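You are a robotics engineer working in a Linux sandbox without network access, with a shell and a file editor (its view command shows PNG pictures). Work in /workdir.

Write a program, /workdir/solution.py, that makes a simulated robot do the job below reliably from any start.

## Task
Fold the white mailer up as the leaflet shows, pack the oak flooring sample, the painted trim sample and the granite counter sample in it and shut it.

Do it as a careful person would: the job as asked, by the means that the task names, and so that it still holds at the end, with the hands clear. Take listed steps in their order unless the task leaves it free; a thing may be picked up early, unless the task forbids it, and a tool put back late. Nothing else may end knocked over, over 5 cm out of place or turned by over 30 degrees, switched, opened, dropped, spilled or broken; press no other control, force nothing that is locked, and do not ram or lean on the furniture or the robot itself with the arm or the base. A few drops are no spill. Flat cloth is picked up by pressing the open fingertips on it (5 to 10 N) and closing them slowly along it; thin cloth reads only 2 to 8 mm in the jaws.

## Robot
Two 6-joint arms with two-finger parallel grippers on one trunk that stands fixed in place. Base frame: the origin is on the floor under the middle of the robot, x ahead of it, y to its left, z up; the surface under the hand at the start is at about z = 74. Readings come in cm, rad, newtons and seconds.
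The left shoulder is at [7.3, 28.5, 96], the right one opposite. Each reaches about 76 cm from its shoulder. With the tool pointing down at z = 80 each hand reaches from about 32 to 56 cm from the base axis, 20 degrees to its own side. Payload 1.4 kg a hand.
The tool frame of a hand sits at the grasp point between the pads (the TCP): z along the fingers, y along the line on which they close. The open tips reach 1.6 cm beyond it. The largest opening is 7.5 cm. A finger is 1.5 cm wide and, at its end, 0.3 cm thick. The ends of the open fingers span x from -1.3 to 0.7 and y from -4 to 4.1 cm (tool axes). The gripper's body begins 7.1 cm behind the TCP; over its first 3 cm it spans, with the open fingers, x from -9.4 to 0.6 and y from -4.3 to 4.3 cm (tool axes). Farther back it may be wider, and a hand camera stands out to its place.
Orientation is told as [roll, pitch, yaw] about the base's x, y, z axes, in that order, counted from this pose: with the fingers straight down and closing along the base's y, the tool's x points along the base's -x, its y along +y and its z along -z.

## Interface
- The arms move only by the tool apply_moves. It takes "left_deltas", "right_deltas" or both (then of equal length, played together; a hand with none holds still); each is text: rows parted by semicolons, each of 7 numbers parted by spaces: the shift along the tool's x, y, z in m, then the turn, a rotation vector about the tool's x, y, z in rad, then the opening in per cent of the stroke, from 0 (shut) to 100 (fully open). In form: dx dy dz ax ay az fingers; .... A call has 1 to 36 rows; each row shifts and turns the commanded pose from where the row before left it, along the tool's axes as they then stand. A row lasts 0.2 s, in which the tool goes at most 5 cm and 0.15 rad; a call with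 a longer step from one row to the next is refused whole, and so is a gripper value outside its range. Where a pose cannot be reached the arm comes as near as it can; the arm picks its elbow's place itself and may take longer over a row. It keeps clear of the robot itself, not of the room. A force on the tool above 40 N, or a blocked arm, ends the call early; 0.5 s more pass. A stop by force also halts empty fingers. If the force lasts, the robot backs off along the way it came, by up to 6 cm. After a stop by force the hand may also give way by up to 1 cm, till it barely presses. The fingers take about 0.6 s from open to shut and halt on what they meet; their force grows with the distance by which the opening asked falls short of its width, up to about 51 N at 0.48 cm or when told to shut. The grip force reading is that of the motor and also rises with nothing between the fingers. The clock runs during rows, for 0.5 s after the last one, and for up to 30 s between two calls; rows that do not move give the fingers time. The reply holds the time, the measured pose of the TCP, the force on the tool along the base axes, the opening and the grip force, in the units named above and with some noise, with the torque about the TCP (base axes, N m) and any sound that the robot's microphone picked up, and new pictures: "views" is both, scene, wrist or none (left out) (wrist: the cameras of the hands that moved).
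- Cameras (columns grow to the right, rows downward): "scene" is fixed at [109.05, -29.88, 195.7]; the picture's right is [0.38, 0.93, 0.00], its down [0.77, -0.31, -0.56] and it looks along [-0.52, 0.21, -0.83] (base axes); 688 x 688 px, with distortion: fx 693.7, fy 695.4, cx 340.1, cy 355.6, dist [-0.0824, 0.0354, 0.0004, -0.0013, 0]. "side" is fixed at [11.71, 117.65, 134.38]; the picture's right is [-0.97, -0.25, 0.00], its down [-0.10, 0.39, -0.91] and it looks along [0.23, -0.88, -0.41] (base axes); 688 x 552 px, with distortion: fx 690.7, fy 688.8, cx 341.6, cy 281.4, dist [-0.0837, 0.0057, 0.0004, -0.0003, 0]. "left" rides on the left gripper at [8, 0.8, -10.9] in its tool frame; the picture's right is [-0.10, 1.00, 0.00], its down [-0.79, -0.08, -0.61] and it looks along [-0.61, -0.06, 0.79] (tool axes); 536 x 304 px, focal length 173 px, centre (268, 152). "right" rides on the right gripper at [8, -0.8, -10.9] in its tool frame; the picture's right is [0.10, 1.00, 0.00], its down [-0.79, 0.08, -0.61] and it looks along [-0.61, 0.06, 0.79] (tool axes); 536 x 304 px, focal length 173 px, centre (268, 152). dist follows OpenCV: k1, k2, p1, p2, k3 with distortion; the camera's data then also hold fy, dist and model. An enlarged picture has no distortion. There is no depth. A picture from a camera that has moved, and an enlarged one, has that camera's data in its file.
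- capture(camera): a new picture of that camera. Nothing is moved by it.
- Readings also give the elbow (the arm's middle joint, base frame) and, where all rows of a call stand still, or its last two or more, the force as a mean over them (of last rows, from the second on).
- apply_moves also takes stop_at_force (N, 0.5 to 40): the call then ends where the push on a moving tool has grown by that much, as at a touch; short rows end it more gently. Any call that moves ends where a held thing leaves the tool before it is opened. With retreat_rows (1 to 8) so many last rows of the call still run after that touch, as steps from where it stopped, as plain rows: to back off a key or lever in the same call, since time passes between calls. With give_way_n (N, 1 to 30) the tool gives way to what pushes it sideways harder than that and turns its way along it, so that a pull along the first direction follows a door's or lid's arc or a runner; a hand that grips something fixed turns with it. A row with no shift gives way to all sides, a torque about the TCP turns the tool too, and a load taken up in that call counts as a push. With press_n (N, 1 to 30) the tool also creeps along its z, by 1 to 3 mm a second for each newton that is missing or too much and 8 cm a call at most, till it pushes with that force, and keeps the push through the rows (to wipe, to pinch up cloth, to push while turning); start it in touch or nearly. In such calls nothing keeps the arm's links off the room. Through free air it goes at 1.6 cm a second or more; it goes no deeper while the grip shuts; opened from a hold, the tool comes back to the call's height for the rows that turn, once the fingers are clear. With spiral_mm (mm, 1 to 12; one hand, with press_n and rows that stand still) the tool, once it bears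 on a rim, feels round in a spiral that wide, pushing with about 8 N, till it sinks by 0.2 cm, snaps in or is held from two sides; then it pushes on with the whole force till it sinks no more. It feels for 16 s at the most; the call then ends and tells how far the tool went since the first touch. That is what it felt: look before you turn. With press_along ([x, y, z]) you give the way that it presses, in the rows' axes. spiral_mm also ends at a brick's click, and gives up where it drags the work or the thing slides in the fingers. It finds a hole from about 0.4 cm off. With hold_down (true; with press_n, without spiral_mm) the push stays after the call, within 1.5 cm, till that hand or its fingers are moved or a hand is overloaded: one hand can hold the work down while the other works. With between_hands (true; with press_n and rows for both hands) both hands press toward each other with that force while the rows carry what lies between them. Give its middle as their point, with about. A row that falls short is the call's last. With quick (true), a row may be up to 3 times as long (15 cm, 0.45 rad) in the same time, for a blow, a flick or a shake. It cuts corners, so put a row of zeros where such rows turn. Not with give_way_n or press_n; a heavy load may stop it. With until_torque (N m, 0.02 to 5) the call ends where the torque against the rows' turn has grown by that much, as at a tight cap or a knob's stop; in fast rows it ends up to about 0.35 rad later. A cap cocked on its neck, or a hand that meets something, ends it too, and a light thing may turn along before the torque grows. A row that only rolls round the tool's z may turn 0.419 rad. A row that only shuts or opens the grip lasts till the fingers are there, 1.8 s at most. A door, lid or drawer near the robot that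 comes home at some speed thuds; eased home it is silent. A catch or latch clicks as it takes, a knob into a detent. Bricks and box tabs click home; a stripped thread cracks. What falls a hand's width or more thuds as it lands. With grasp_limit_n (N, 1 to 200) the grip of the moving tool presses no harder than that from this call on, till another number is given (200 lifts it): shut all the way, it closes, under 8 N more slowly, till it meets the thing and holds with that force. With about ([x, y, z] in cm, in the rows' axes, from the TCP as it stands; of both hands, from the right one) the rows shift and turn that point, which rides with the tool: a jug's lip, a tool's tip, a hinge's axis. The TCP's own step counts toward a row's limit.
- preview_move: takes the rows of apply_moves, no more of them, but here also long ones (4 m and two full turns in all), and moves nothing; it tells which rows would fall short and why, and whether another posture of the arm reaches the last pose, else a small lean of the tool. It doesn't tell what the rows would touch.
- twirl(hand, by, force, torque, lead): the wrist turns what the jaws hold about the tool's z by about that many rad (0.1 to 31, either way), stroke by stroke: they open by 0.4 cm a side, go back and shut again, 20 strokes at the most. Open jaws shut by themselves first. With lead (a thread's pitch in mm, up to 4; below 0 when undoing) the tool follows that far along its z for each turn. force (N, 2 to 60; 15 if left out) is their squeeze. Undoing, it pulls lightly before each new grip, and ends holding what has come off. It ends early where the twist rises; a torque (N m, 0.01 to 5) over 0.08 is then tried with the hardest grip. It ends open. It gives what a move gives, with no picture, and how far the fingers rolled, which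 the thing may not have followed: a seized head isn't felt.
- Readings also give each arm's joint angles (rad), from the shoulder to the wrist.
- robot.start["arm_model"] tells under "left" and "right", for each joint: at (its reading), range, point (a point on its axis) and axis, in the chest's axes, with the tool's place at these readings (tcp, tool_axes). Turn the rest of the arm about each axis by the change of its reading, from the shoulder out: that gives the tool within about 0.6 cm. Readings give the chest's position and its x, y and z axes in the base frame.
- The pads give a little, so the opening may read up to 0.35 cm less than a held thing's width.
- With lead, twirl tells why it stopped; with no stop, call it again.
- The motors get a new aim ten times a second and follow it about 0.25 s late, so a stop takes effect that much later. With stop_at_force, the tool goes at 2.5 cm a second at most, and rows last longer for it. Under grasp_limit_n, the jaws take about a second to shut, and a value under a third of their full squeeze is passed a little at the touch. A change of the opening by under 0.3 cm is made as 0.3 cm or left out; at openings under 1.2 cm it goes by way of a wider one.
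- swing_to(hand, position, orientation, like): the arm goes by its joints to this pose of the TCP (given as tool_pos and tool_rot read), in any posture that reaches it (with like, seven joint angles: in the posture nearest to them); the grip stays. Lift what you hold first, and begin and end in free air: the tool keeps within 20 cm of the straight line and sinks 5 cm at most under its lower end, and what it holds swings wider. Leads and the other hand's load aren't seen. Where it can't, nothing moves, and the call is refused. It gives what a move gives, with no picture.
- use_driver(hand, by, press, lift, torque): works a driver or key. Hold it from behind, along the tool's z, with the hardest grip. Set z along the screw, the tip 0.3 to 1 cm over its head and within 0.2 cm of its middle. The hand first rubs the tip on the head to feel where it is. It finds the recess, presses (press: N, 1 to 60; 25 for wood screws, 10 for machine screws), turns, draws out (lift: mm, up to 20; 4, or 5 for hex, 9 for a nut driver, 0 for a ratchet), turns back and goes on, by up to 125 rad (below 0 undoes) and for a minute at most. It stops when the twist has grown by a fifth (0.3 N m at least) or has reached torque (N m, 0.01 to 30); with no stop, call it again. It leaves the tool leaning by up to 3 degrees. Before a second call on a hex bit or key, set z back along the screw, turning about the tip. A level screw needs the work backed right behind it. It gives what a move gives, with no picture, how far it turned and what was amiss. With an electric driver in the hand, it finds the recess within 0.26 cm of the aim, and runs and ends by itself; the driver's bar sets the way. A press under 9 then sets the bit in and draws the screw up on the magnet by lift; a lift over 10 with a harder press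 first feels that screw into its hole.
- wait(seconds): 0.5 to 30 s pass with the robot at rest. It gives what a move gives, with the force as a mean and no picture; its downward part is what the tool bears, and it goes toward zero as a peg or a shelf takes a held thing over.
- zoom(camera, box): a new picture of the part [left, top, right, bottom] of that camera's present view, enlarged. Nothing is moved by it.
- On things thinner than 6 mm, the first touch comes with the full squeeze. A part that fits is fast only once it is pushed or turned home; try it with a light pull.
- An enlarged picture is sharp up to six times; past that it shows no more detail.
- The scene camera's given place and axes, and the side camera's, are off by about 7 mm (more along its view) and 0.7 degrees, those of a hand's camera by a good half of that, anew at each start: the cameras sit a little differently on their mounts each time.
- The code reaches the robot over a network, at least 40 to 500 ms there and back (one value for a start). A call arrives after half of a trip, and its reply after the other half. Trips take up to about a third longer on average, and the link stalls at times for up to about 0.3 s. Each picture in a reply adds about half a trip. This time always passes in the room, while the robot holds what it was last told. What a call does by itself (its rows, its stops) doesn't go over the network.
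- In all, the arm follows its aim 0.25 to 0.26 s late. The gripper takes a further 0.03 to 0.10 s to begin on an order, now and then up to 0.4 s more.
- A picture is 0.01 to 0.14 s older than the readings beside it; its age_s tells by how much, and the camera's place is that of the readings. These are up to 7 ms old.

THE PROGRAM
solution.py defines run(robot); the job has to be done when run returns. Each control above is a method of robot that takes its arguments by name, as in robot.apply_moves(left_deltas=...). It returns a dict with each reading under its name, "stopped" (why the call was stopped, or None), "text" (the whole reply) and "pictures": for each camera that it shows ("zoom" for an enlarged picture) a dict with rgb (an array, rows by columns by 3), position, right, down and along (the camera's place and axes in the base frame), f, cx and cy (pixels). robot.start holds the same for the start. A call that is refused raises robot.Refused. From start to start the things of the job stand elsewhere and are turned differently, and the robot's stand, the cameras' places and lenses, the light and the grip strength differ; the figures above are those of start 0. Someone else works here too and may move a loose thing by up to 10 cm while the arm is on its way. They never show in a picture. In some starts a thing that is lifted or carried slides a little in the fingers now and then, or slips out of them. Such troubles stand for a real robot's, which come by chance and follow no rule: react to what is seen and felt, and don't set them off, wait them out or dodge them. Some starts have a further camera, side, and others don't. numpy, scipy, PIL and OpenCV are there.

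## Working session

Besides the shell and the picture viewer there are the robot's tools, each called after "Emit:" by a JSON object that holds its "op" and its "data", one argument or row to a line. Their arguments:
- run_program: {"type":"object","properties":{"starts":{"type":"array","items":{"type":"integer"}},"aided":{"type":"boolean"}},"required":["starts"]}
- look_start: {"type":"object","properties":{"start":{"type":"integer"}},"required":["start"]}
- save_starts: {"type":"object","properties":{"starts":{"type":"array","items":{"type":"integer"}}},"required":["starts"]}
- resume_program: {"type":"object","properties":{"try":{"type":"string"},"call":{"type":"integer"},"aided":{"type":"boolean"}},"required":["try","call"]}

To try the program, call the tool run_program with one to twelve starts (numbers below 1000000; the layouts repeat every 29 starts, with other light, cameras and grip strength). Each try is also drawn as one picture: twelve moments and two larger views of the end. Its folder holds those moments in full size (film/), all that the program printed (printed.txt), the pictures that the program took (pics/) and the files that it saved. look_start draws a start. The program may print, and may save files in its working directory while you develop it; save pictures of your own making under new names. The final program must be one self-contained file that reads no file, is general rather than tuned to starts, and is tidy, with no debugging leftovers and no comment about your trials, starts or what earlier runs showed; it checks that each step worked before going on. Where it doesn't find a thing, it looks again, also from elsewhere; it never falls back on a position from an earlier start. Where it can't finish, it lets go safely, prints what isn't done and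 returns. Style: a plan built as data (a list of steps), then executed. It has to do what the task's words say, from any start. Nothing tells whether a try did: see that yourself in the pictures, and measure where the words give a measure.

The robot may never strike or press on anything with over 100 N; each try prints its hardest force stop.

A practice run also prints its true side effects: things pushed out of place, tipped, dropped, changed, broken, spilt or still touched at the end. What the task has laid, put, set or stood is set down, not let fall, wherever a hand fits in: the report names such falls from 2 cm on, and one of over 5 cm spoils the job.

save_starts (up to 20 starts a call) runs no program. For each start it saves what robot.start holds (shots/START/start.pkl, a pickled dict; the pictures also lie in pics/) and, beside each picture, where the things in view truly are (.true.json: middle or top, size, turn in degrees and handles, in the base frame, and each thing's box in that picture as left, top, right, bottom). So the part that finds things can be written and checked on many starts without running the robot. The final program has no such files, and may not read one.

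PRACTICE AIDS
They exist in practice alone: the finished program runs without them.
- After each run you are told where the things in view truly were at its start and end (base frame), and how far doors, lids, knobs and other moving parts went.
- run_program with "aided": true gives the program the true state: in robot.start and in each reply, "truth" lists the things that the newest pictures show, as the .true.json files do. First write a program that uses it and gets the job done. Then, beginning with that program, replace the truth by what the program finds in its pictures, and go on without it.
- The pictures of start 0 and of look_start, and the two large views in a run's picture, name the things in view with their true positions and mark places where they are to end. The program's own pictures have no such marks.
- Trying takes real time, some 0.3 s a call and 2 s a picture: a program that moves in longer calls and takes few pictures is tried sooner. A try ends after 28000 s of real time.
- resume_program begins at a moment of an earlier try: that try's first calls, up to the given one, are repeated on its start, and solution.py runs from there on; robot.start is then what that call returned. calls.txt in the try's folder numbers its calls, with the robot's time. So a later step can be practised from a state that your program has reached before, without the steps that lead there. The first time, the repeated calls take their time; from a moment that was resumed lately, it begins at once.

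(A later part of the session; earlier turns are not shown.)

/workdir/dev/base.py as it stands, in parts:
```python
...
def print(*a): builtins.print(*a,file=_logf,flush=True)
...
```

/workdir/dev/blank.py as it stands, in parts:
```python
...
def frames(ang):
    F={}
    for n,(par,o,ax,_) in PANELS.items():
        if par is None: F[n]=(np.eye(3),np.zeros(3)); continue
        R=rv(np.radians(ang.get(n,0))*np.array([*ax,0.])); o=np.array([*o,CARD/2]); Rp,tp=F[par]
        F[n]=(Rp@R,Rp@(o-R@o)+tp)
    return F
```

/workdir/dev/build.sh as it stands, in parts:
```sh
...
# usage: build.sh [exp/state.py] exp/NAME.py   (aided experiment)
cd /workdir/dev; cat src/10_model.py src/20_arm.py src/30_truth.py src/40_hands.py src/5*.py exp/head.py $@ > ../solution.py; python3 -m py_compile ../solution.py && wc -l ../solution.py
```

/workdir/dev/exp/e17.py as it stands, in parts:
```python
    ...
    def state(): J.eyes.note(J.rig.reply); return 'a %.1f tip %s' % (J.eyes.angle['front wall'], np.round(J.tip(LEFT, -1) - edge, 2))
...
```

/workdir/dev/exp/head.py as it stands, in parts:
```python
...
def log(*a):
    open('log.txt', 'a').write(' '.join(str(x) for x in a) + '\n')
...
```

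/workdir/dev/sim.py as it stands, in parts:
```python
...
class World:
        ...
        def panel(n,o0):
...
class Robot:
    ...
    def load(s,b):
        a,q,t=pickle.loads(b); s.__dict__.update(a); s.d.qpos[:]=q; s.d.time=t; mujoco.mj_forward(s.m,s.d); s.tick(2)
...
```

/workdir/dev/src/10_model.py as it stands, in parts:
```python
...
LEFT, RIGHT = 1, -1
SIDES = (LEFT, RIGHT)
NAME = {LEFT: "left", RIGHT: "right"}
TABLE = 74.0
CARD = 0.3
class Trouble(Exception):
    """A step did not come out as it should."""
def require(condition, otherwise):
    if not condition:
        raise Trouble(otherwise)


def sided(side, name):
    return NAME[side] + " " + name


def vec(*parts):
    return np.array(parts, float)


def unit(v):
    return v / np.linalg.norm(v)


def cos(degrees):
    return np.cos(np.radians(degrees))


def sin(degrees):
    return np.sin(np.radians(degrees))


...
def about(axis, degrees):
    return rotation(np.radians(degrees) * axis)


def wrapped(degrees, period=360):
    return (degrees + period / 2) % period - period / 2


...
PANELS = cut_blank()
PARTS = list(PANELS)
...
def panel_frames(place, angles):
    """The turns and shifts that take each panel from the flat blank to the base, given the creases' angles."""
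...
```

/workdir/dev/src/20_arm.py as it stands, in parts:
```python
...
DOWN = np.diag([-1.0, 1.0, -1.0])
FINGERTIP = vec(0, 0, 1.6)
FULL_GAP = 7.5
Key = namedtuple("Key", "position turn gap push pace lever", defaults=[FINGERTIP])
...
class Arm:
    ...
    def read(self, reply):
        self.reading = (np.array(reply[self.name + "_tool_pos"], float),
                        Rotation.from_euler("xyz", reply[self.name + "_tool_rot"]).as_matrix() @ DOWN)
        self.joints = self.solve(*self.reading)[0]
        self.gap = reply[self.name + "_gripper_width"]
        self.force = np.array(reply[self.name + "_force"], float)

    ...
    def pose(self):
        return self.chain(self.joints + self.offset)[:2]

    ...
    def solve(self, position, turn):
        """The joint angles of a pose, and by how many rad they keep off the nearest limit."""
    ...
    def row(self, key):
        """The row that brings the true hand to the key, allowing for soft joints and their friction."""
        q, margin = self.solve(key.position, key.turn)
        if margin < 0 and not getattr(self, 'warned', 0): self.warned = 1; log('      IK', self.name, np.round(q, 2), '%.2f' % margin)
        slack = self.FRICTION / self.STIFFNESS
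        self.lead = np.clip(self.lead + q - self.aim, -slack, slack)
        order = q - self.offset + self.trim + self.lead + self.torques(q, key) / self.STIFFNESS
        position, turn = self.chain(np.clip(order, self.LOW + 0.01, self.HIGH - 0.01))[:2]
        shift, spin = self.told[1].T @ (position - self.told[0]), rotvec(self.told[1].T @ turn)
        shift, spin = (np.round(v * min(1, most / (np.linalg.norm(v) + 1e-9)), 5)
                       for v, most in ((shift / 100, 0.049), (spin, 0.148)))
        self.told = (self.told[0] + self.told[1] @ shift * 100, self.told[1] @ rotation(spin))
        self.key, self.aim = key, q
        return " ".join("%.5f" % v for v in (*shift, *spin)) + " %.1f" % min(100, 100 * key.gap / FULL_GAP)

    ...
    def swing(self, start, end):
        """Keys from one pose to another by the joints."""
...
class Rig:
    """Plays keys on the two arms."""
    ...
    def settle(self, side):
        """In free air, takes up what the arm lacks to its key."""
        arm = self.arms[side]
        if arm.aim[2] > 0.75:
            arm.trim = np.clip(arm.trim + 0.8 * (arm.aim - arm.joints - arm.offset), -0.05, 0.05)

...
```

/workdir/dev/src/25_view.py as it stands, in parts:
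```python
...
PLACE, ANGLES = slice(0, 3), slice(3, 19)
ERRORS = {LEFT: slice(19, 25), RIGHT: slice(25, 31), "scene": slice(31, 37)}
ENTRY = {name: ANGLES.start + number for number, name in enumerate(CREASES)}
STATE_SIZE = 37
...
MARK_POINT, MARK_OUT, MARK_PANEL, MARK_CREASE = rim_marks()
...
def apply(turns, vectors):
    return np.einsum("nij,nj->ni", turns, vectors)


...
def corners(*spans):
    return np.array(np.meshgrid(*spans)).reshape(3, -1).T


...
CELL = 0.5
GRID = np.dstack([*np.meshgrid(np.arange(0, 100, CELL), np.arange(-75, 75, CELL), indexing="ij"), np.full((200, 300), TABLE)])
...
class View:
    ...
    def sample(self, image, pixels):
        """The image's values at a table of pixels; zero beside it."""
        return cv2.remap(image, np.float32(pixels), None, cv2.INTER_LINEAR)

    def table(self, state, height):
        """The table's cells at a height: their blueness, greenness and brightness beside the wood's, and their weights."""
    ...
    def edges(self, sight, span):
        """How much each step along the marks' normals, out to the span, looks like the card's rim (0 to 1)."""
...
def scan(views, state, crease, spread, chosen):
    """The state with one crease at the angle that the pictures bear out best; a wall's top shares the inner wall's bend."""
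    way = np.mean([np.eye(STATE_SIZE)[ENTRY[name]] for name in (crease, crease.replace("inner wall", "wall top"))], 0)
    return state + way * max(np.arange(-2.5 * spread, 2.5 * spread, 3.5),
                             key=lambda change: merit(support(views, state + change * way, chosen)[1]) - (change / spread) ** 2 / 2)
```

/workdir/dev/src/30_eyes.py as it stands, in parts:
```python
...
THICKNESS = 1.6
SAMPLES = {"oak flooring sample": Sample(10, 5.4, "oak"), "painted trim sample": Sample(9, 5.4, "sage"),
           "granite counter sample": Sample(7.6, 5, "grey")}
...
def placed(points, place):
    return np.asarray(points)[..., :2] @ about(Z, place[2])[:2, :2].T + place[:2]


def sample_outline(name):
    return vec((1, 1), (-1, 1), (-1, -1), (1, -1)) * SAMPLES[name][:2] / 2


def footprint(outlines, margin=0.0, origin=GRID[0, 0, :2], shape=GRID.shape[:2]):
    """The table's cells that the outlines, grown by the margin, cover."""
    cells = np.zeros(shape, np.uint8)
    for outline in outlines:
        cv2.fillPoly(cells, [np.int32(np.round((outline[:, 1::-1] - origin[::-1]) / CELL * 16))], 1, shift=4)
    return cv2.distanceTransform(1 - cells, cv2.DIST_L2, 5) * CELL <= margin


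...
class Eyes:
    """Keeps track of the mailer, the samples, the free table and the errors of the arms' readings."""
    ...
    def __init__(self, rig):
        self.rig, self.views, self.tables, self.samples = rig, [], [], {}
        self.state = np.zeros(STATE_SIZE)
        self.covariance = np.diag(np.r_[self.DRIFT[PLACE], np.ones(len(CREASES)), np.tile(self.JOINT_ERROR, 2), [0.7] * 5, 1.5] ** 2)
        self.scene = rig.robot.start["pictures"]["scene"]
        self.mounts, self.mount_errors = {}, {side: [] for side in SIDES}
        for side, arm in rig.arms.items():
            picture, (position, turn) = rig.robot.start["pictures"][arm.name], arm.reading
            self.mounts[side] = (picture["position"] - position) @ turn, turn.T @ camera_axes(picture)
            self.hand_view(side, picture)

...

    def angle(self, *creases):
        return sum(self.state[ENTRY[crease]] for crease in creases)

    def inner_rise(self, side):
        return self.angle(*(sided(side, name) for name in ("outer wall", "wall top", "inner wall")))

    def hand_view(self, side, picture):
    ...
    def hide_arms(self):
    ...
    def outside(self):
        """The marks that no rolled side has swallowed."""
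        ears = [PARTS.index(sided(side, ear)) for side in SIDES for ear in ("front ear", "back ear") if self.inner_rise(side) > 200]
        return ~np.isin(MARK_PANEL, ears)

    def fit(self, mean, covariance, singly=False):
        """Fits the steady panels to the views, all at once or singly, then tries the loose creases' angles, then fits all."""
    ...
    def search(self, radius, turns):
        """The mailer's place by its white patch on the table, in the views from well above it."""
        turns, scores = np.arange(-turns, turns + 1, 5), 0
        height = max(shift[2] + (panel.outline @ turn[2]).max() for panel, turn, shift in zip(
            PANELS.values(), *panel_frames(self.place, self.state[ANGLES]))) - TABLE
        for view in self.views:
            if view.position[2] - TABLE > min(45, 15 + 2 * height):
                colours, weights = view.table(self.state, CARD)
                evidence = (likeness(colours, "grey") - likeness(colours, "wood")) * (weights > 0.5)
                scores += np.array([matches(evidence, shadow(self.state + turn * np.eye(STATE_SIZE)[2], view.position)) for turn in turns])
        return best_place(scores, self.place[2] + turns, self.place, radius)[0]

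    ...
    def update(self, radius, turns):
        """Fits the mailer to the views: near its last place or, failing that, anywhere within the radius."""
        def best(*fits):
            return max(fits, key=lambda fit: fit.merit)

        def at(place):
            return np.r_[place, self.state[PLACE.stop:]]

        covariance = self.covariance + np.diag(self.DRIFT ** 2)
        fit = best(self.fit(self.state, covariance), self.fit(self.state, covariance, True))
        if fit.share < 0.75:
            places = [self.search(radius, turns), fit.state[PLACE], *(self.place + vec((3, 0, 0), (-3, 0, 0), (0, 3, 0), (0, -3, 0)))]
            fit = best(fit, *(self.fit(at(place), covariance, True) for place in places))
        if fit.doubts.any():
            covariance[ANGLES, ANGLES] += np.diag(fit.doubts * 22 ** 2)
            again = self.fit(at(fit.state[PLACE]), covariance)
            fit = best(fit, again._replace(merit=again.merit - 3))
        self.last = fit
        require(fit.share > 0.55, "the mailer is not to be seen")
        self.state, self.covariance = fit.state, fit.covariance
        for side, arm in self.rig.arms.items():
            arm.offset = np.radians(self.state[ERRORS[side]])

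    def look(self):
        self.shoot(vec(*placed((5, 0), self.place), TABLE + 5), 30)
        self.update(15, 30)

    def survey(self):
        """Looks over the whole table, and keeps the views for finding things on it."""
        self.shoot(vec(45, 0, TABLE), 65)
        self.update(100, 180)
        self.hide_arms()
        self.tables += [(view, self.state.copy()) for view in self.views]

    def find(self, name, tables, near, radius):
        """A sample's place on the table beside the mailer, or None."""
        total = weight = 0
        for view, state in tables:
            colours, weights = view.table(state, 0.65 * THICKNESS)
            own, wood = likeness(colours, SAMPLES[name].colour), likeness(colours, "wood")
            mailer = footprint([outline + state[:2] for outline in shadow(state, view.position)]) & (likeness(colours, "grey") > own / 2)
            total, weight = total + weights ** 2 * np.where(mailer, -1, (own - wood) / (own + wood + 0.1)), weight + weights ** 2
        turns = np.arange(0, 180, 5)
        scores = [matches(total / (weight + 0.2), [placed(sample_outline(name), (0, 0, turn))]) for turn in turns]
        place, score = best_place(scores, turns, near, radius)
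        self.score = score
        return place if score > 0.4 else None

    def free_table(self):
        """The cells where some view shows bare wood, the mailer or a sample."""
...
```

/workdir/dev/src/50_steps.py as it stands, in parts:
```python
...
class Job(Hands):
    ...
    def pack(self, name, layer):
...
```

```bash
cd /workdir/dev; cp -r src ../bak/src_038; mv src/30_truth.py ../bak/
python3 - <<'E'
import re
def sub(f,a,b,n=1):
    t=open(f).read(); assert t.count(a)>=1,(f,a); open(f,'w').write(t.replace(a,b) if n==0 else t.replace(a,b,n))
sub('src/10_model.py','''def sided(side, name):
    return NAME[side] + " " + name
''','''def sided(side, name):
    """A panel's full name: the side's own where there is one on each side."""
    return name if name in PANELS else NAME[side] + " " + name
''')
sub('src/20_arm.py','''        q, margin = self.solve(key.position, key.turn)
        if margin < 0 and not getattr(self, 'warned', 0): self.warned = 1; log('      IK', self.name, np.round(q, 2), '%.2f' % margin)
''','''        q = self.solve(key.position, key.turn)[0]
''')
sub('src/25_view.py','np.arange(-2.5 * spread, 2.5 * spread, 3.5)','np.arange(-3.2 * spread, 3.2 * spread, 3.5)')
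f='src/30_eyes.py'
sub(f,'''    def angle(self, *creases):
        return sum(self.state[ENTRY[crease]] for crease in creases)

    def inner_rise(self, side):
        return self.angle(*(sided(side, name) for name in ("outer wall", "wall top", "inner wall")))
''','''    def angle(self, crease, side=None):
        return self.state[ENTRY[sided(side, crease)]]

    def rolled(self, side):
        return sum(self.angle(crease, side) for crease in ("outer wall", "wall top", "inner wall")) > 200

    def inner_rise(self, side):
        """How steeply an inner wall's edge stands off the flat side's last crease."""
        turn, shift = (frames[PARTS.index(sided(side, "inner wall"))] for frames in panel_frames(np.zeros(3), self.state[ANGLES]))
        _, y, z = turn @ vec(0, side * 23.8, 0) + shift
        return np.degrees(np.arctan2(z - TABLE, side * y - 16.9))

    def rims(self):
        """Points along all the mailer's edges."""
        turns, shifts = panel_frames(self.place, self.state[ANGLES])
        return apply(turns[MARK_PANEL], MARK_POINT) + shifts[MARK_PANEL]
''')
sub(f,'''        ears = [PARTS.index(sided(side, ear)) for side in SIDES for ear in ("front ear", "back ear") if self.inner_rise(side) > 200]
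        return ~np.isin(MARK_PANEL, ears)
''','''        return ~np.isin(MARK_PANEL, [PARTS.index(sided(side, name)) for side in SIDES if self.rolled(side)
                                     for name in ("front ear", "back ear", "inner wall")])
''')
sub(f,'''        height = max(shift[2] + (panel.outline @ turn[2]).max() for panel, turn, shift in zip(
            PANELS.values(), *panel_frames(self.place, self.state[ANGLES]))) - TABLE
''','''        height = self.rims()[:, 2].max() - TABLE
''')
sub(f,'''"""Fits the mailer to the views: near its last place or, failing that, anywhere within the radius."""''','''"""Fits the mailer to the views, near its last place or else anywhere within the radius; tells whether it shows."""''')
sub(f,'''        self.last = fit
        require(fit.share > 0.55, "the mailer is not to be seen")
        self.state, self.covariance = fit.state, fit.covariance
        for side, arm in self.rig.arms.items():
            arm.offset = np.radians(self.state[ERRORS[side]])
''','''        return self.accept(fit)

    def accept(self, fit):
        if fit.share > 0.55:
            self.state, self.covariance = fit.state, fit.covariance
            for side, arm in self.rig.arms.items():
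                arm.offset = np.radians(self.state[ERRORS[side]])
        return fit.share > 0.55
''')
sub(f,'''        self.update(15, 30)
''','''        return self.update(15, 30)
''')
sub(f,'''        self.update(100, 180)
        self.hide_arms()
        self.tables += [(view, self.state.copy()) for view in self.views]

    def find(self, name, tables, near, radius):
        """A sample's place on the table beside the mailer, or None."""
''','''        seen = self.update(100, 180)
        self.tables += [(view, self.state.copy()) for view in self.views]
        return seen

    def find(self, name, tables, near, radius):
        """Notes a sample's place on the table beside the mailer, if the views show it within the radius."""
''')
sub(f,'''        self.score = score
        return place if score > 0.4 else None
''','''        if score > 0.4:
            self.samples[name] = place
        return score > 0.4

    def find_again(self, name):
        return self.find(name, [(view, self.state) for view in self.views], self.samples[name], 13)
''')
sub(f,'''        self.state = np.zeros(STATE_SIZE)
''','''        self.state = np.r_[38, np.zeros(STATE_SIZE - 1)]
''')
E
cat > src/40_hands.py <<'E'
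# ---------------------------------------------------------------- moves in the mailer's frame

def tool(heading=0, lean=0, bank=0):
    """A turn of the left tool: about the vertical, then fingers forward, then fingers toward its right."""
    return about(Z, heading) @ about(Y, -lean) @ about(X, -bank) @ DOWN


def moved(key, start, end):
    """The key as it lies once the mailer has gone from one place to another."""
    turn = about(Z, end[2] - start[2])
    return key._replace(position=vec(*end[:2], 0) + turn @ (key.position - vec(*start[:2], 0)), turn=turn @ key.turn)


def apart(place, other):
    return np.linalg.norm((place - other) * (1, 1, 0.25))


BEAM = corners(13, np.arange(-38, 39, 1.5), (85, 88.5, 92))
HAND_BOXES = np.array([((-2.5, -1, -0.4), (0.6, 1, 1.6)), ((-5, -1.5, -2.5), (0.6, 1.5, -0.4)),
                       ((-9.4, -2.1, -5.6), (0.6, 2.1, -3.5)), ((-9.4, -4.3, -7.8), (0.6, 4.3, -5.6)),
                       ((-8, -3.2, -27), (-1.2, 3.2, -7.8)), ((-2, -1.8, -13), (9.8, 1.8, -10.6))])


def clearance(key, points):
    """How near the hand at a key comes to any of the points."""
    local = ((points - key.position) @ key.turn)[:, None]
    low, high = (HAND_BOXES[:, end] + way * key.gap / 2 * np.outer(np.arange(6) < 3, Y) for end, way in ((0, -1), (1, 1)))
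    return np.linalg.norm(np.maximum(0, np.maximum(low - local, local - high)), axis=2).min(initial=99)


BASE = np.zeros(3)
LOOKOUTS = (((35, 36, 25), 0, 10), ((30, 14, 24), 0, 0), ((26, 42, 24), 30, 0), ((36, 22, 26), 0, 22))
LETTING_GO = {"front wall": (3, (0, 3, 6)), "back ear": (3, (-1, 0, 6)), "side": (3, (-2, 0, 8)),
              "lid": (3, (0, 11, 3)), "wing": (5, (0, 11, 2))}


class Hands:
    """The moves that the steps are made of."""

    def __init__(self, robot):
        self.rig = Rig(robot)
        self.arms, self.eyes = self.rig.arms, Eyes(self.rig)
        self.holds, self.attempt = {}, 0

    def frame(self, side, place=None):
        """The matrix and origin that take the mailer's frame, mirrored for the right side, to the base."""
        x, y, heading = self.eyes.place if place is None else place
        return about(Z, heading) @ np.diag([1, side, 1]), vec(x, y, TABLE)

    def key(self, side, at, turn, gap=0, finger=0, push=(0, 0, 0), pace=3, place=None):
        """The key with the fingertips' middle (or the pad of finger +1 or -1) at a point."""
        axes, origin = self.frame(side, place)
        position = origin + axes @ (vec(*at) - turn @ (FINGERTIP + finger * gap / 2 * Y))
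        return Key(position, axes @ turn @ np.diag([1, side, 1]), gap, axes @ vec(*push), pace)

    def tip(self, side, finger=0):
        """Where the fingertips have got to."""
        arm, (axes, origin) = self.arms[side], self.frame(side)
        position, turn = arm.pose()
        return axes.T @ (position + turn @ (FINGERTIP + side * finger * arm.gap / 2 * Y) - origin)

    def ease(self, side, *keys):
        """The least room that the keys leave to the joints' limits and the robot's beam; below 0 where there is none."""
        return min(min(10 * self.arms[side].solve(key.position, key.turn)[1] - 0.7, clearance(key, BEAM) - 4.3) for key in keys)

    def expect(self, side, **creases):
        for name, (angle, spread) in creases.items():
            self.eyes.expect(sided(side, name.replace("_", " ")), angle, spread)

    def look(self, side=None, **creases):
        """Looks, with the creases just worked at about (angle, spread). A mailer that is held can't have gone astray."""
        self.expect(side, **creases)
        require(self.eyes.look() or self.holds, "the mailer is not to be seen")

    def move(self, side, *keys, **options):
        self.rig.move({side: keys}, **options)

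    def route(self, side, key, height):
        """Keys that go up to the height, swing over and come down to the key."""
        arm = self.arms[side]
        start, end = (k._replace(position=vec(*k.position[:2], max(k.position[2], TABLE + height + 1.6)),
                                 push=np.zeros(3), pace=4) for k in (arm.key, key))
        return [arm.key._replace(push=np.zeros(3))] * 2 * bool(arm.key.push.any()) + [start] + arm.swing(start, end) + [key]

    def travel(self, keys, height=9):
        """Brings the hands to keys in free air."""
        self.release(*keys)
        paths = {side: self.route(side, key, height) for side, key in keys.items()}
        if len(paths) == 2:
            shifts = [key.position[1] - self.arms[side].key.position[1] for side, key in keys.items()]
            behind = RIGHT if sum(shifts) > 0 else LEFT
            paths[behind] = [self.arms[behind].key] * int(min(6, abs(sum(shifts)) / 4)) + paths[behind]
        self.rig.move(paths)
        for side in keys:
            self.rig.settle(side)

    def reach(self, keys, height=9):
        """Travels to keys by the mailer and looks; follows it if it has been moved meanwhile."""
        before = self.eyes.place
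        self.travel(keys, height)
        self.look()
        if apart(before, self.eyes.place) > 2:
            self.travel({side: moved(key, before, self.eyes.place) for side, key in keys.items()}, height)
            self.look()

    def rest_key(self, side):
        x, y, _ = self.eyes.place
        return self.key(side, (-4, 25, 13), tool(-30, 15), FULL_GAP, place=(max(x, 36), y, 0))

    def survey(self, *names):
        """Looks over the table from one place after another, till the mailer and these samples are found."""
        self.eyes.tables = []
        for number, (at, heading, lean) in enumerate(LOOKOUTS):
            self.travel({side: self.key(side, at, tool(heading, lean), FULL_GAP, place=BASE) for side in SIDES})
            missing = [] if self.eyes.survey() else ["mailer"]
            if number:
                missing += [name for name in names if not self.eyes.find(name, self.eyes.tables, vec(40, 0), 100)]
                if not missing:
                    return
        raise Trouble("the %s is not to be seen" % missing[0])

    def let_go(self, side, gap, away):
        """Eases off where the hand stands, opens it and takes it away."""
        arm = self.arms[side]
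        key = Key(*arm.pose(), arm.key.gap, np.zeros(3), 3)
        self.move(side, key, key._replace(gap=gap), key._replace(gap=gap), key._replace(gap=gap, position=key.position + away))

    def release(self, *sides):
        for side in sides:
            if side in self.holds:
                gap, away = LETTING_GO[self.holds.pop(side)]
                self.let_go(side, gap, self.frame(side)[0] @ away)

    def holding(self, side, part):
        return self.holds.get(side) == part and self.arms[side].gap > 0.12

    def note_hold(self, side, part, least, most):
        require(least < self.arms[side].gap < most, "the %s is not in the jaws" % part)
        self.holds[side] = part

    def carry(self, sides, place):
        """Takes the mailer to a place with the hands that grip it."""
        start = self.eyes.place
        self.rig.move({side: [moved(self.arms[side].key, start, on)._replace(push=-3 * Z, pace=1.2)
                              for on in np.linspace(start, place, 5)[1:]] for side in sides})
        self.eyes.state[PLACE] = place
        self.look()

    def press_keys(self, side, at, turn, force):
        """The keys above a point of the flat card, on it and pressing on it."""
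        return (self.key(side, (*at, 2.5), turn), self.key(side, (*at, 0), turn, pace=1.3),
                self.key(side, (*at, CARD), turn, push=-force * Z))

    def arrive(self, side, key, height=9, hold=((4, 6), tool(-10, 5, 15), 20)):
        """Brings one hand to a key in free air, and the other down on the blank's floor unless it is there already."""
        other, (above, _, pressing) = self.arms[-side].key, self.press_keys(-side, *hold)
        if other.push.any() and np.linalg.norm(other.position - pressing.position) < 1.2:
            self.reach({side: key}, height)
        else:
            before = self.eyes.place
            self.reach({side: key, -side: above}, height)
            require(apart(before, self.eyes.place) < 2.5, "the blank has been moved")
            self.move(-side, *self.press_keys(-side, *hold)[1:])

    def lift_edge(self, side, hinge, width):
        """Presses a pad against a side flap's edge and swings it upright, while the other hand holds the blank.

        A short first stroke leaves the edge a little off the table, where the pad gets a sure purchase on it.
        """
        def key(at, **more):
            return self.key(side, at, turn, 5.5, 1, **more)

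        def preload():
            return [key(edge, push=-share * press * Y - 3.5 * Z, pace=0.8) for share in (0, 0.5, 1)]

        def swung(angle, load=1):
            ray, onward = vec(0, cos(angle), sin(angle)), vec(0, -sin(angle), cos(angle))
            push = np.interp(angle, (0, 10), (-1, 1.5)) * onward - np.interp(angle, (20, 60), (press, 3)) * ray
            return key(edge - width * Y + np.interp(angle, (70, 105), (width, width - 1)) * ray, push=load * push, pace=5)

        edge, press, turn = vec(*hinge, 0) + width * Y, 7.5, tool(0, 0, (11, 8, 14, 11, 6, 17)[self.attempt % 6])
        self.arrive(side, key(edge + 1.4 * Y + 2.6 * Z))
        self.move(side, key(edge + 1.4 * Y - 0.2 * Z, pace=1.4), key(edge + 1.4 * Y, push=-3 * Z), *preload())
        edge = self.tip(side, 1) - max(0, (self.tip(side, 1) - edge)[1] - 0.3) * Y
        self.move(side, *map(swung, (0, 5, 10, 16, 22)), swung(22, 0), key(edge + Y + Z), key(edge + Y),
                  key(edge + Y, push=-3 * Z), *preload(), *map(swung, (0, 7, 16, 32, 46, 61, 75, 90, 90, 90, 90)),
                  swung(90, 0), key(edge - width * Y + vec(0, 1.5, 14), pace=2))

    def crease(self, side, hinge, flat, normal, radius, turn, start, end, dwell, force, overlap=0):
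        """Keys that push a flap round its hinge with the shut fingers, keep it there and let it come back.

        While the flap is too low for the tips to get under it, its edge lies `overlap` up the fingers.
        """
        def key(angle, push, pace=1.4):
            ray, onward = cos(angle) * flat + sin(angle) * normal, cos(angle) * normal - sin(angle) * flat
            at = hinge + radius * ray - 0.6 * onward
            if overlap and turn[:, 2] @ onward < 0:
                at = at + overlap * (ray + turn[:, 2])
            return self.key(side, at, turn, push=push * onward, pace=pace)

        keys = [key(angle, force) for angle in np.linspace(start, end, 2 + int((end - start) / 20))]
        return keys + keys[-1:] * round(dwell / 0.2) + [key(end - 20, 0), key(end - 40, 0)]


E
cat > src/45_samples.py <<'E'
# ---------------------------------------------------------------- room to work in, and the samples

Grip = namedtuple("Grip", "side place lean")
Grip.__doc__ = "A hand across a sample; the place is that of a mailer whose floor the sample would lie on, lengthwise."
PACKING_LEANS, ALL_LEANS = (25, 32, 40), (12, 0, 25, 32, 40)


def rim_points(name, place):
    """Points round a sample at a place."""
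    outline = placed(sample_outline(name), place)
    return np.vstack(np.linspace(outline, np.roll(outline, 1, 0), 5, endpoint=False))


def seen_from(place, points):
    return (points - place[:2]) @ about(Z, place[2])[:2, :2]


def cells_at(cells, points):
    rows, columns = (np.clip(np.round((points[..., n] - GRID[0, 0, n]) / CELL), 0, cells.shape[n] - 1).astype(int) for n in (0, 1))
    return cells[rows, columns]


def room_in(cells):
    """For each cell, the distance to the nearest one that is not free; below 0 within those."""
    inside, outside = (cv2.distanceTransform(np.uint8(part), cv2.DIST_L2, 5) for part in (cells, ~cells))
    return CELL * (inside - outside)


def way(start, end, count):
    """Places from one to another that keep a blank's far end back as long as they can."""
    places, shares = np.linspace(start, end, count), np.linspace(0, 1, count)
    places[:, 0] = start[0] + (end[0] - start[0]) * (shares ** 2 if end[0] > start[0] else 1 - (1 - shares) ** 2)
    return places


class Tidier(Hands):
    """Chooses where to work, and handles the samples."""

    def __init__(self, robot):
        super().__init__(robot)
        self.table = self.work = self.bench = None
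        self.packed, self.way_back = [], []

    def choose_places(self):
        """Finds the things, and a place for the folding where both arms reach well and the blank lies on bare table."""
        def cost(place):
            return (np.maximum(0, 1 - cells_at(room, placed(rim, place))).sum() / 2
                    + abs(place[0] - 36.5) + abs(place[1]) / 2 + abs(place[2]) / 2)

        self.survey(*SAMPLES)
        self.table = self.eyes.free_table()
        room, rim = room_in(self.table), MARK_POINT[MARK_POINT[:, 0] > -5.6] * (1.25, 1, 1)
        rim[:, 0] = np.where(rim[:, 0] > 0, rim[:, 0] / 1.25, rim[:, 0])
        self.work = min(corners(np.arange(34.5, 41.1, 0.5), np.arange(-14, 15), (-8, -4, 0, 4, 8)), key=cost)
        self.bench = vec(max(38, self.work[0] + 1), self.work[1] / 2, 0)

    def needed_room(self):
        """The cells that the blank passes over, and those beside it that the hands need."""
        beside = vec((-13, 27), (11, 27), (11, -27), (-13, -27))
        return (footprint([placed(panel.outline, place) for panel in PANELS.values()
                           for place in (*way(self.eyes.place, self.work, 6), self.bench)], 1.5)
                | footprint([placed(beside, place) for place in (self.work, self.bench)])
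                | (np.abs(GRID[..., 1] - self.bench[1]) < 20))

    def bare_table(self, name):
        """The cells that are free for a sample."""
        return self.table & ~footprint([placed(sample_outline(other), place) for other, place in self.eyes.samples.items() if other != name], 1)

    def grip_key(self, grip, height, gap=FULL_GAP, **more):
        at = (0, 0, 0.35 + 0.55 * sin(grip.lean) + height)
        return self.key(grip.side, at, tool(-90, grip.lean), gap, place=grip.place, **more)

    def grip_ease(self, name, grip):
        others = [np.c_[rim_points(other, place), np.full(20, TABLE + THICKNESS)]
                  for other, place in self.eyes.samples.items() if other != name]
        rims, low = self.eyes.rims(), self.grip_key(grip, 0)
        return min(self.ease(grip.side, low, self.grip_key(grip, 6)), clearance(low, rims[rims[:, 2] > TABLE + 1.2]) - 1.5,
                   *(clearance(low, points) - 0.4 for points in others))

    def best_grip(self, name, place, leans):
        """The easiest grip on a sample at a place, with the first of the leans that leaves room enough; or None."""
        side = LEFT if place[1] > self.bench[1] else RIGHT
        grips = [Grip(side, vec(*place[:2], wrapped(place[2] + turn - 90 * side) + 90 * side), lean)
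                 for lean in leans for turn in (90, -90)]
        eases = [min(1, self.grip_ease(name, grip)) for grip in grips]
        return grips[np.argmax(eases)] if max(eases) > 0 else None

    def parking(self, name, grip, keep_out):
        """The grip with which to put a sample down, near by, where it is out of the way and easy to pack."""
        arm, room = self.arms[grip.side], room_in(self.bare_table(name) & ~keep_out)
        places = corners(np.arange(28, 58, 1.5), grip.side * np.arange(22, 58, 1.5), np.arange(-30, 151, 30) * grip.side)
        rooms = np.array([cells_at(room, placed(rim_points(name, (0, 0, 90)), place)).min() for place in places])
        costs = (np.linalg.norm(places[:, :2] - grip.place[:2], axis=1) + np.abs(places[:, 2] - grip.place[2]) / 20
                 + 12 * np.maximum(0, 2.5 - rooms) + np.maximum(0, np.linalg.norm(places[:, :2] - arm.base[:2], axis=1) - 44))
        for place in places[np.argsort(costs)[:300]]:
            goal = grip._replace(place=place)
            if self.grip_ease(name, goal) > 0.3 and self.best_grip(name, place + (0, 0, 90), PACKING_LEANS[:1]):
                return goal
        raise Trouble("there is no room for the " + name)

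    def find_sample(self, name):
        """Looks for a sample where it should be, or else all over the table; tells how far off it was."""
        before = self.eyes.samples[name]
        self.eyes.look()
        if not self.eyes.find_again(name):
            self.survey(name)
            return 99
        shift = self.eyes.samples[name] - before
        return np.linalg.norm((*shift[:2], wrapped(shift[2], 180) / 8))

    def travel_over_table(self, side, key):
        """Takes one hand to a key beside the mailer, round its standing parts."""
        if self.eyes.rims()[:, 2].max() > TABLE + 9:
            self.travel({side: self.rest_key(side), -side: self.rest_key(-side)}, 10)
        self.travel({side: key}, 7)

    def hover(self, name, *choices):
        """Brings a hand over a sample, with one of the first choice of leans that allows a grip; gives the grip or None."""
        def choose():
            return next(filter(None, (self.best_grip(name, self.eyes.samples[name], leans) for leans in choices)), None)

        for _ in range(4):
            grip = choose()
            if grip is None:
                return None
            self.travel_over_table(grip.side, self.grip_key(grip, 6))
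            if self.find_sample(name) < 2.5:
                place = self.eyes.samples[name]
                return grip._replace(place=vec(*place[:2], grip.place[2] + wrapped(place[2] + 90 - grip.place[2], 180)))
        raise Trouble("the %s does not stay where it is seen" % name)

    def grasp(self, name, grip):
        self.move(grip.side, self.grip_key(grip, 3), self.grip_key(grip, 0, pace=1.2), *[self.grip_key(grip, 0, 0)] * 3, grasp_limit_n=60)
        self.check_load(name, grip.side)
        self.way_back = [(grip.side, self.arms[grip.side].key)]

    def check_load(self, name, side):
        require(abs(self.arms[side].gap - SAMPLES[name].width) < 0.7, "the %s is not in the jaws" % name)

    def convey(self, name, side, *keys):
        self.move(side, *keys, carrying=True)
        self.check_load(name, side)
        self.way_back += [(side, key) for key in keys]

    def skim(self, grip, goal):
        """Keys that take a sample to above another place, just high enough to clear the others."""
        count = 2 + int(apart(grip.place, goal.place) / 3)
        return [self.grip_key(grip, 2.3, 0, pace=1.2),
                *(self.grip_key(grip._replace(place=place), 2.3, 0) for place in np.linspace(grip.place, goal.place, count))]

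    def set_down(self, name, grip, height, gap, rise):
        """Lowers the sample till it bears on what is at that height, and leaves it."""
        self.convey(name, grip.side, self.grip_key(grip, height + 1, 0, pace=1.8), self.grip_key(grip, height, 0, pace=0.6),
                    self.grip_key(grip, height, 0, push=-3 * Z))
        self.way_back = []
        self.move(grip.side, *[self.grip_key(grip, height, gap)] * 4, self.grip_key(grip, rise, gap, pace=2))

    def put_back(self):
        """Takes a sample that is still in the jaws back to where it came from."""
        keys, self.way_back = self.way_back, []
        if keys and self.arms[keys[0][0]].gap > 4:
            self.move(keys[0][0], *(key._replace(pace=1.5) for _, key in keys[::-1]))

    def drag(self, name):
        """Draws a far sample within reach with the fingertips pressed on it."""
        def key(at, height, **more):
            heading = np.degrees(np.arctan2(*(at - base)[::-1]))
            return self.key(side, (0, 0, THICKNESS + 0.4 + height), tool(0, lean), place=(*at, heading), **more)

        def cost(goal):
            room = cells_at(rooms, rim_points(name, place) + np.linspace(0, goal - place[:2], 8)[2:, None]).min()
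            return (np.linalg.norm(goal - place[:2]) + 8 * max(0, 2 - room) + 3 * abs(np.linalg.norm(goal - base) - 44)
                    + 2 * max(0, 27 - side * (goal[1] - self.bench[1])))

        place = self.eyes.samples[name]
        side = LEFT if place[1] > self.bench[1] else RIGHT
        base = self.arms[side].base[:2]
        near = 1.3 * unit(base - place[:2])
        lean = np.interp(np.linalg.norm(place[:2] - base), (45, 64), (25, 47))
        require(self.ease(side, key(place[:2] + near, 0)) > -0.5, "the %s is out of reach" % name)
        self.travel_over_table(side, key(place[:2] + near, 5))
        if self.find_sample(name) > 2.5:
            return
        place = self.eyes.samples[name]
        rooms = room_in(self.bare_table(name) & ~footprint([placed(panel.outline, self.eyes.place) for panel in PANELS.values()]))
        goal = min(corners(np.arange(30, 58, 1.5), side * np.arange(10, 58, 1.5), 0)[:, :2], key=cost)
        start, end, pull = place[:2] + near, goal + near, 2.5 * unit(vec(*goal - place[:2], 0))
        self.move(side, key(start, 1.5), key(start, -0.2, pace=0.8), *[key(start, 0)._replace(push=-6 * Z)] * 2,
                  *(key(at, 0, pace=1.2)._replace(push=pull - 6 * Z) for at in np.linspace(start, end, 6)[1:]),
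                  key(end, 0), key(end, 0), key(end, 6))
        self.eyes.samples[name] = vec(*goal, place[2])
        self.find_sample(name)

    def shift(self, name, keep_out):
        """Brings a sample nearer, or parks it outside of some cells."""
        grip = self.hover(name, ALL_LEANS)
        if grip is None:
            return self.drag(name)
        goal = self.parking(name, grip, keep_out)
        self.grasp(name, grip)
        self.convey(name, grip.side, *self.skim(grip, goal))
        self.set_down(name, goal, 0, FULL_GAP, 6)
        self.eyes.samples[name] = goal.place + (0, 0, 90)
        self.find_sample(name)

    def make_room(self):
        """Parks the samples that lie in the way, the nearest first, and those that would be hard to pack."""
        keep_out = self.needed_room()
        for _ in range(9):
            awkward = [name for name, place in self.eyes.samples.items()
                       if cells_at(keep_out, rim_points(name, place)).any() or not self.best_grip(name, place, PACKING_LEANS)]
            if not awkward:
                return
            self.shift(min(awkward, key=lambda name: self.eyes.samples[name][0]), keep_out)
        raise Trouble("the %s is still in the way" % awkward[0])


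E
```

```text
(no output)
```

```bash
cd /workdir; grep -rl "leant" runs/03*/*.txt 2>/dev/null; ls runs/032_start25 | head -20 | tr '\n' ' '; grep -h "leant" runs/03*/*.txt | cut -c1-400 | head; python3 - <<'E'
import pickle
rec=pickle.load(open('/workdir/runs/032_start25/rec.pkl','rb'))
for n,kw,r,p in rec:
    if n in('capture','zoom'): print(r['text'][:300]); break
E
ls runs/032_start25/pics | tail -5; tail -3 runs/032_start25/calls.txt | cut -c1-200
```

```text
runs/032_start25/log.txt
calls.txt film film.png log.txt pics printed.txt rec.pkl s00.png s01.png s02.png s03.png s04.png s05.png s06.png s07.png s08.png s09.png s10.png s11.png s12.png    call 105 the left forearm leant on something, up to 8 N
   call 121 the right forearm leant on something, up to 6 N
   call 138 the right forearm leant on something, up to 8 N
   call 140 the right forearm leant on something, up to 7 N
taken
360_right.png
361_scene.json
361_scene.png
362_zoom.json
362_zoom.png
321 419.6 s capture
322 419.8 s capture
323 420.0 s zoom
```

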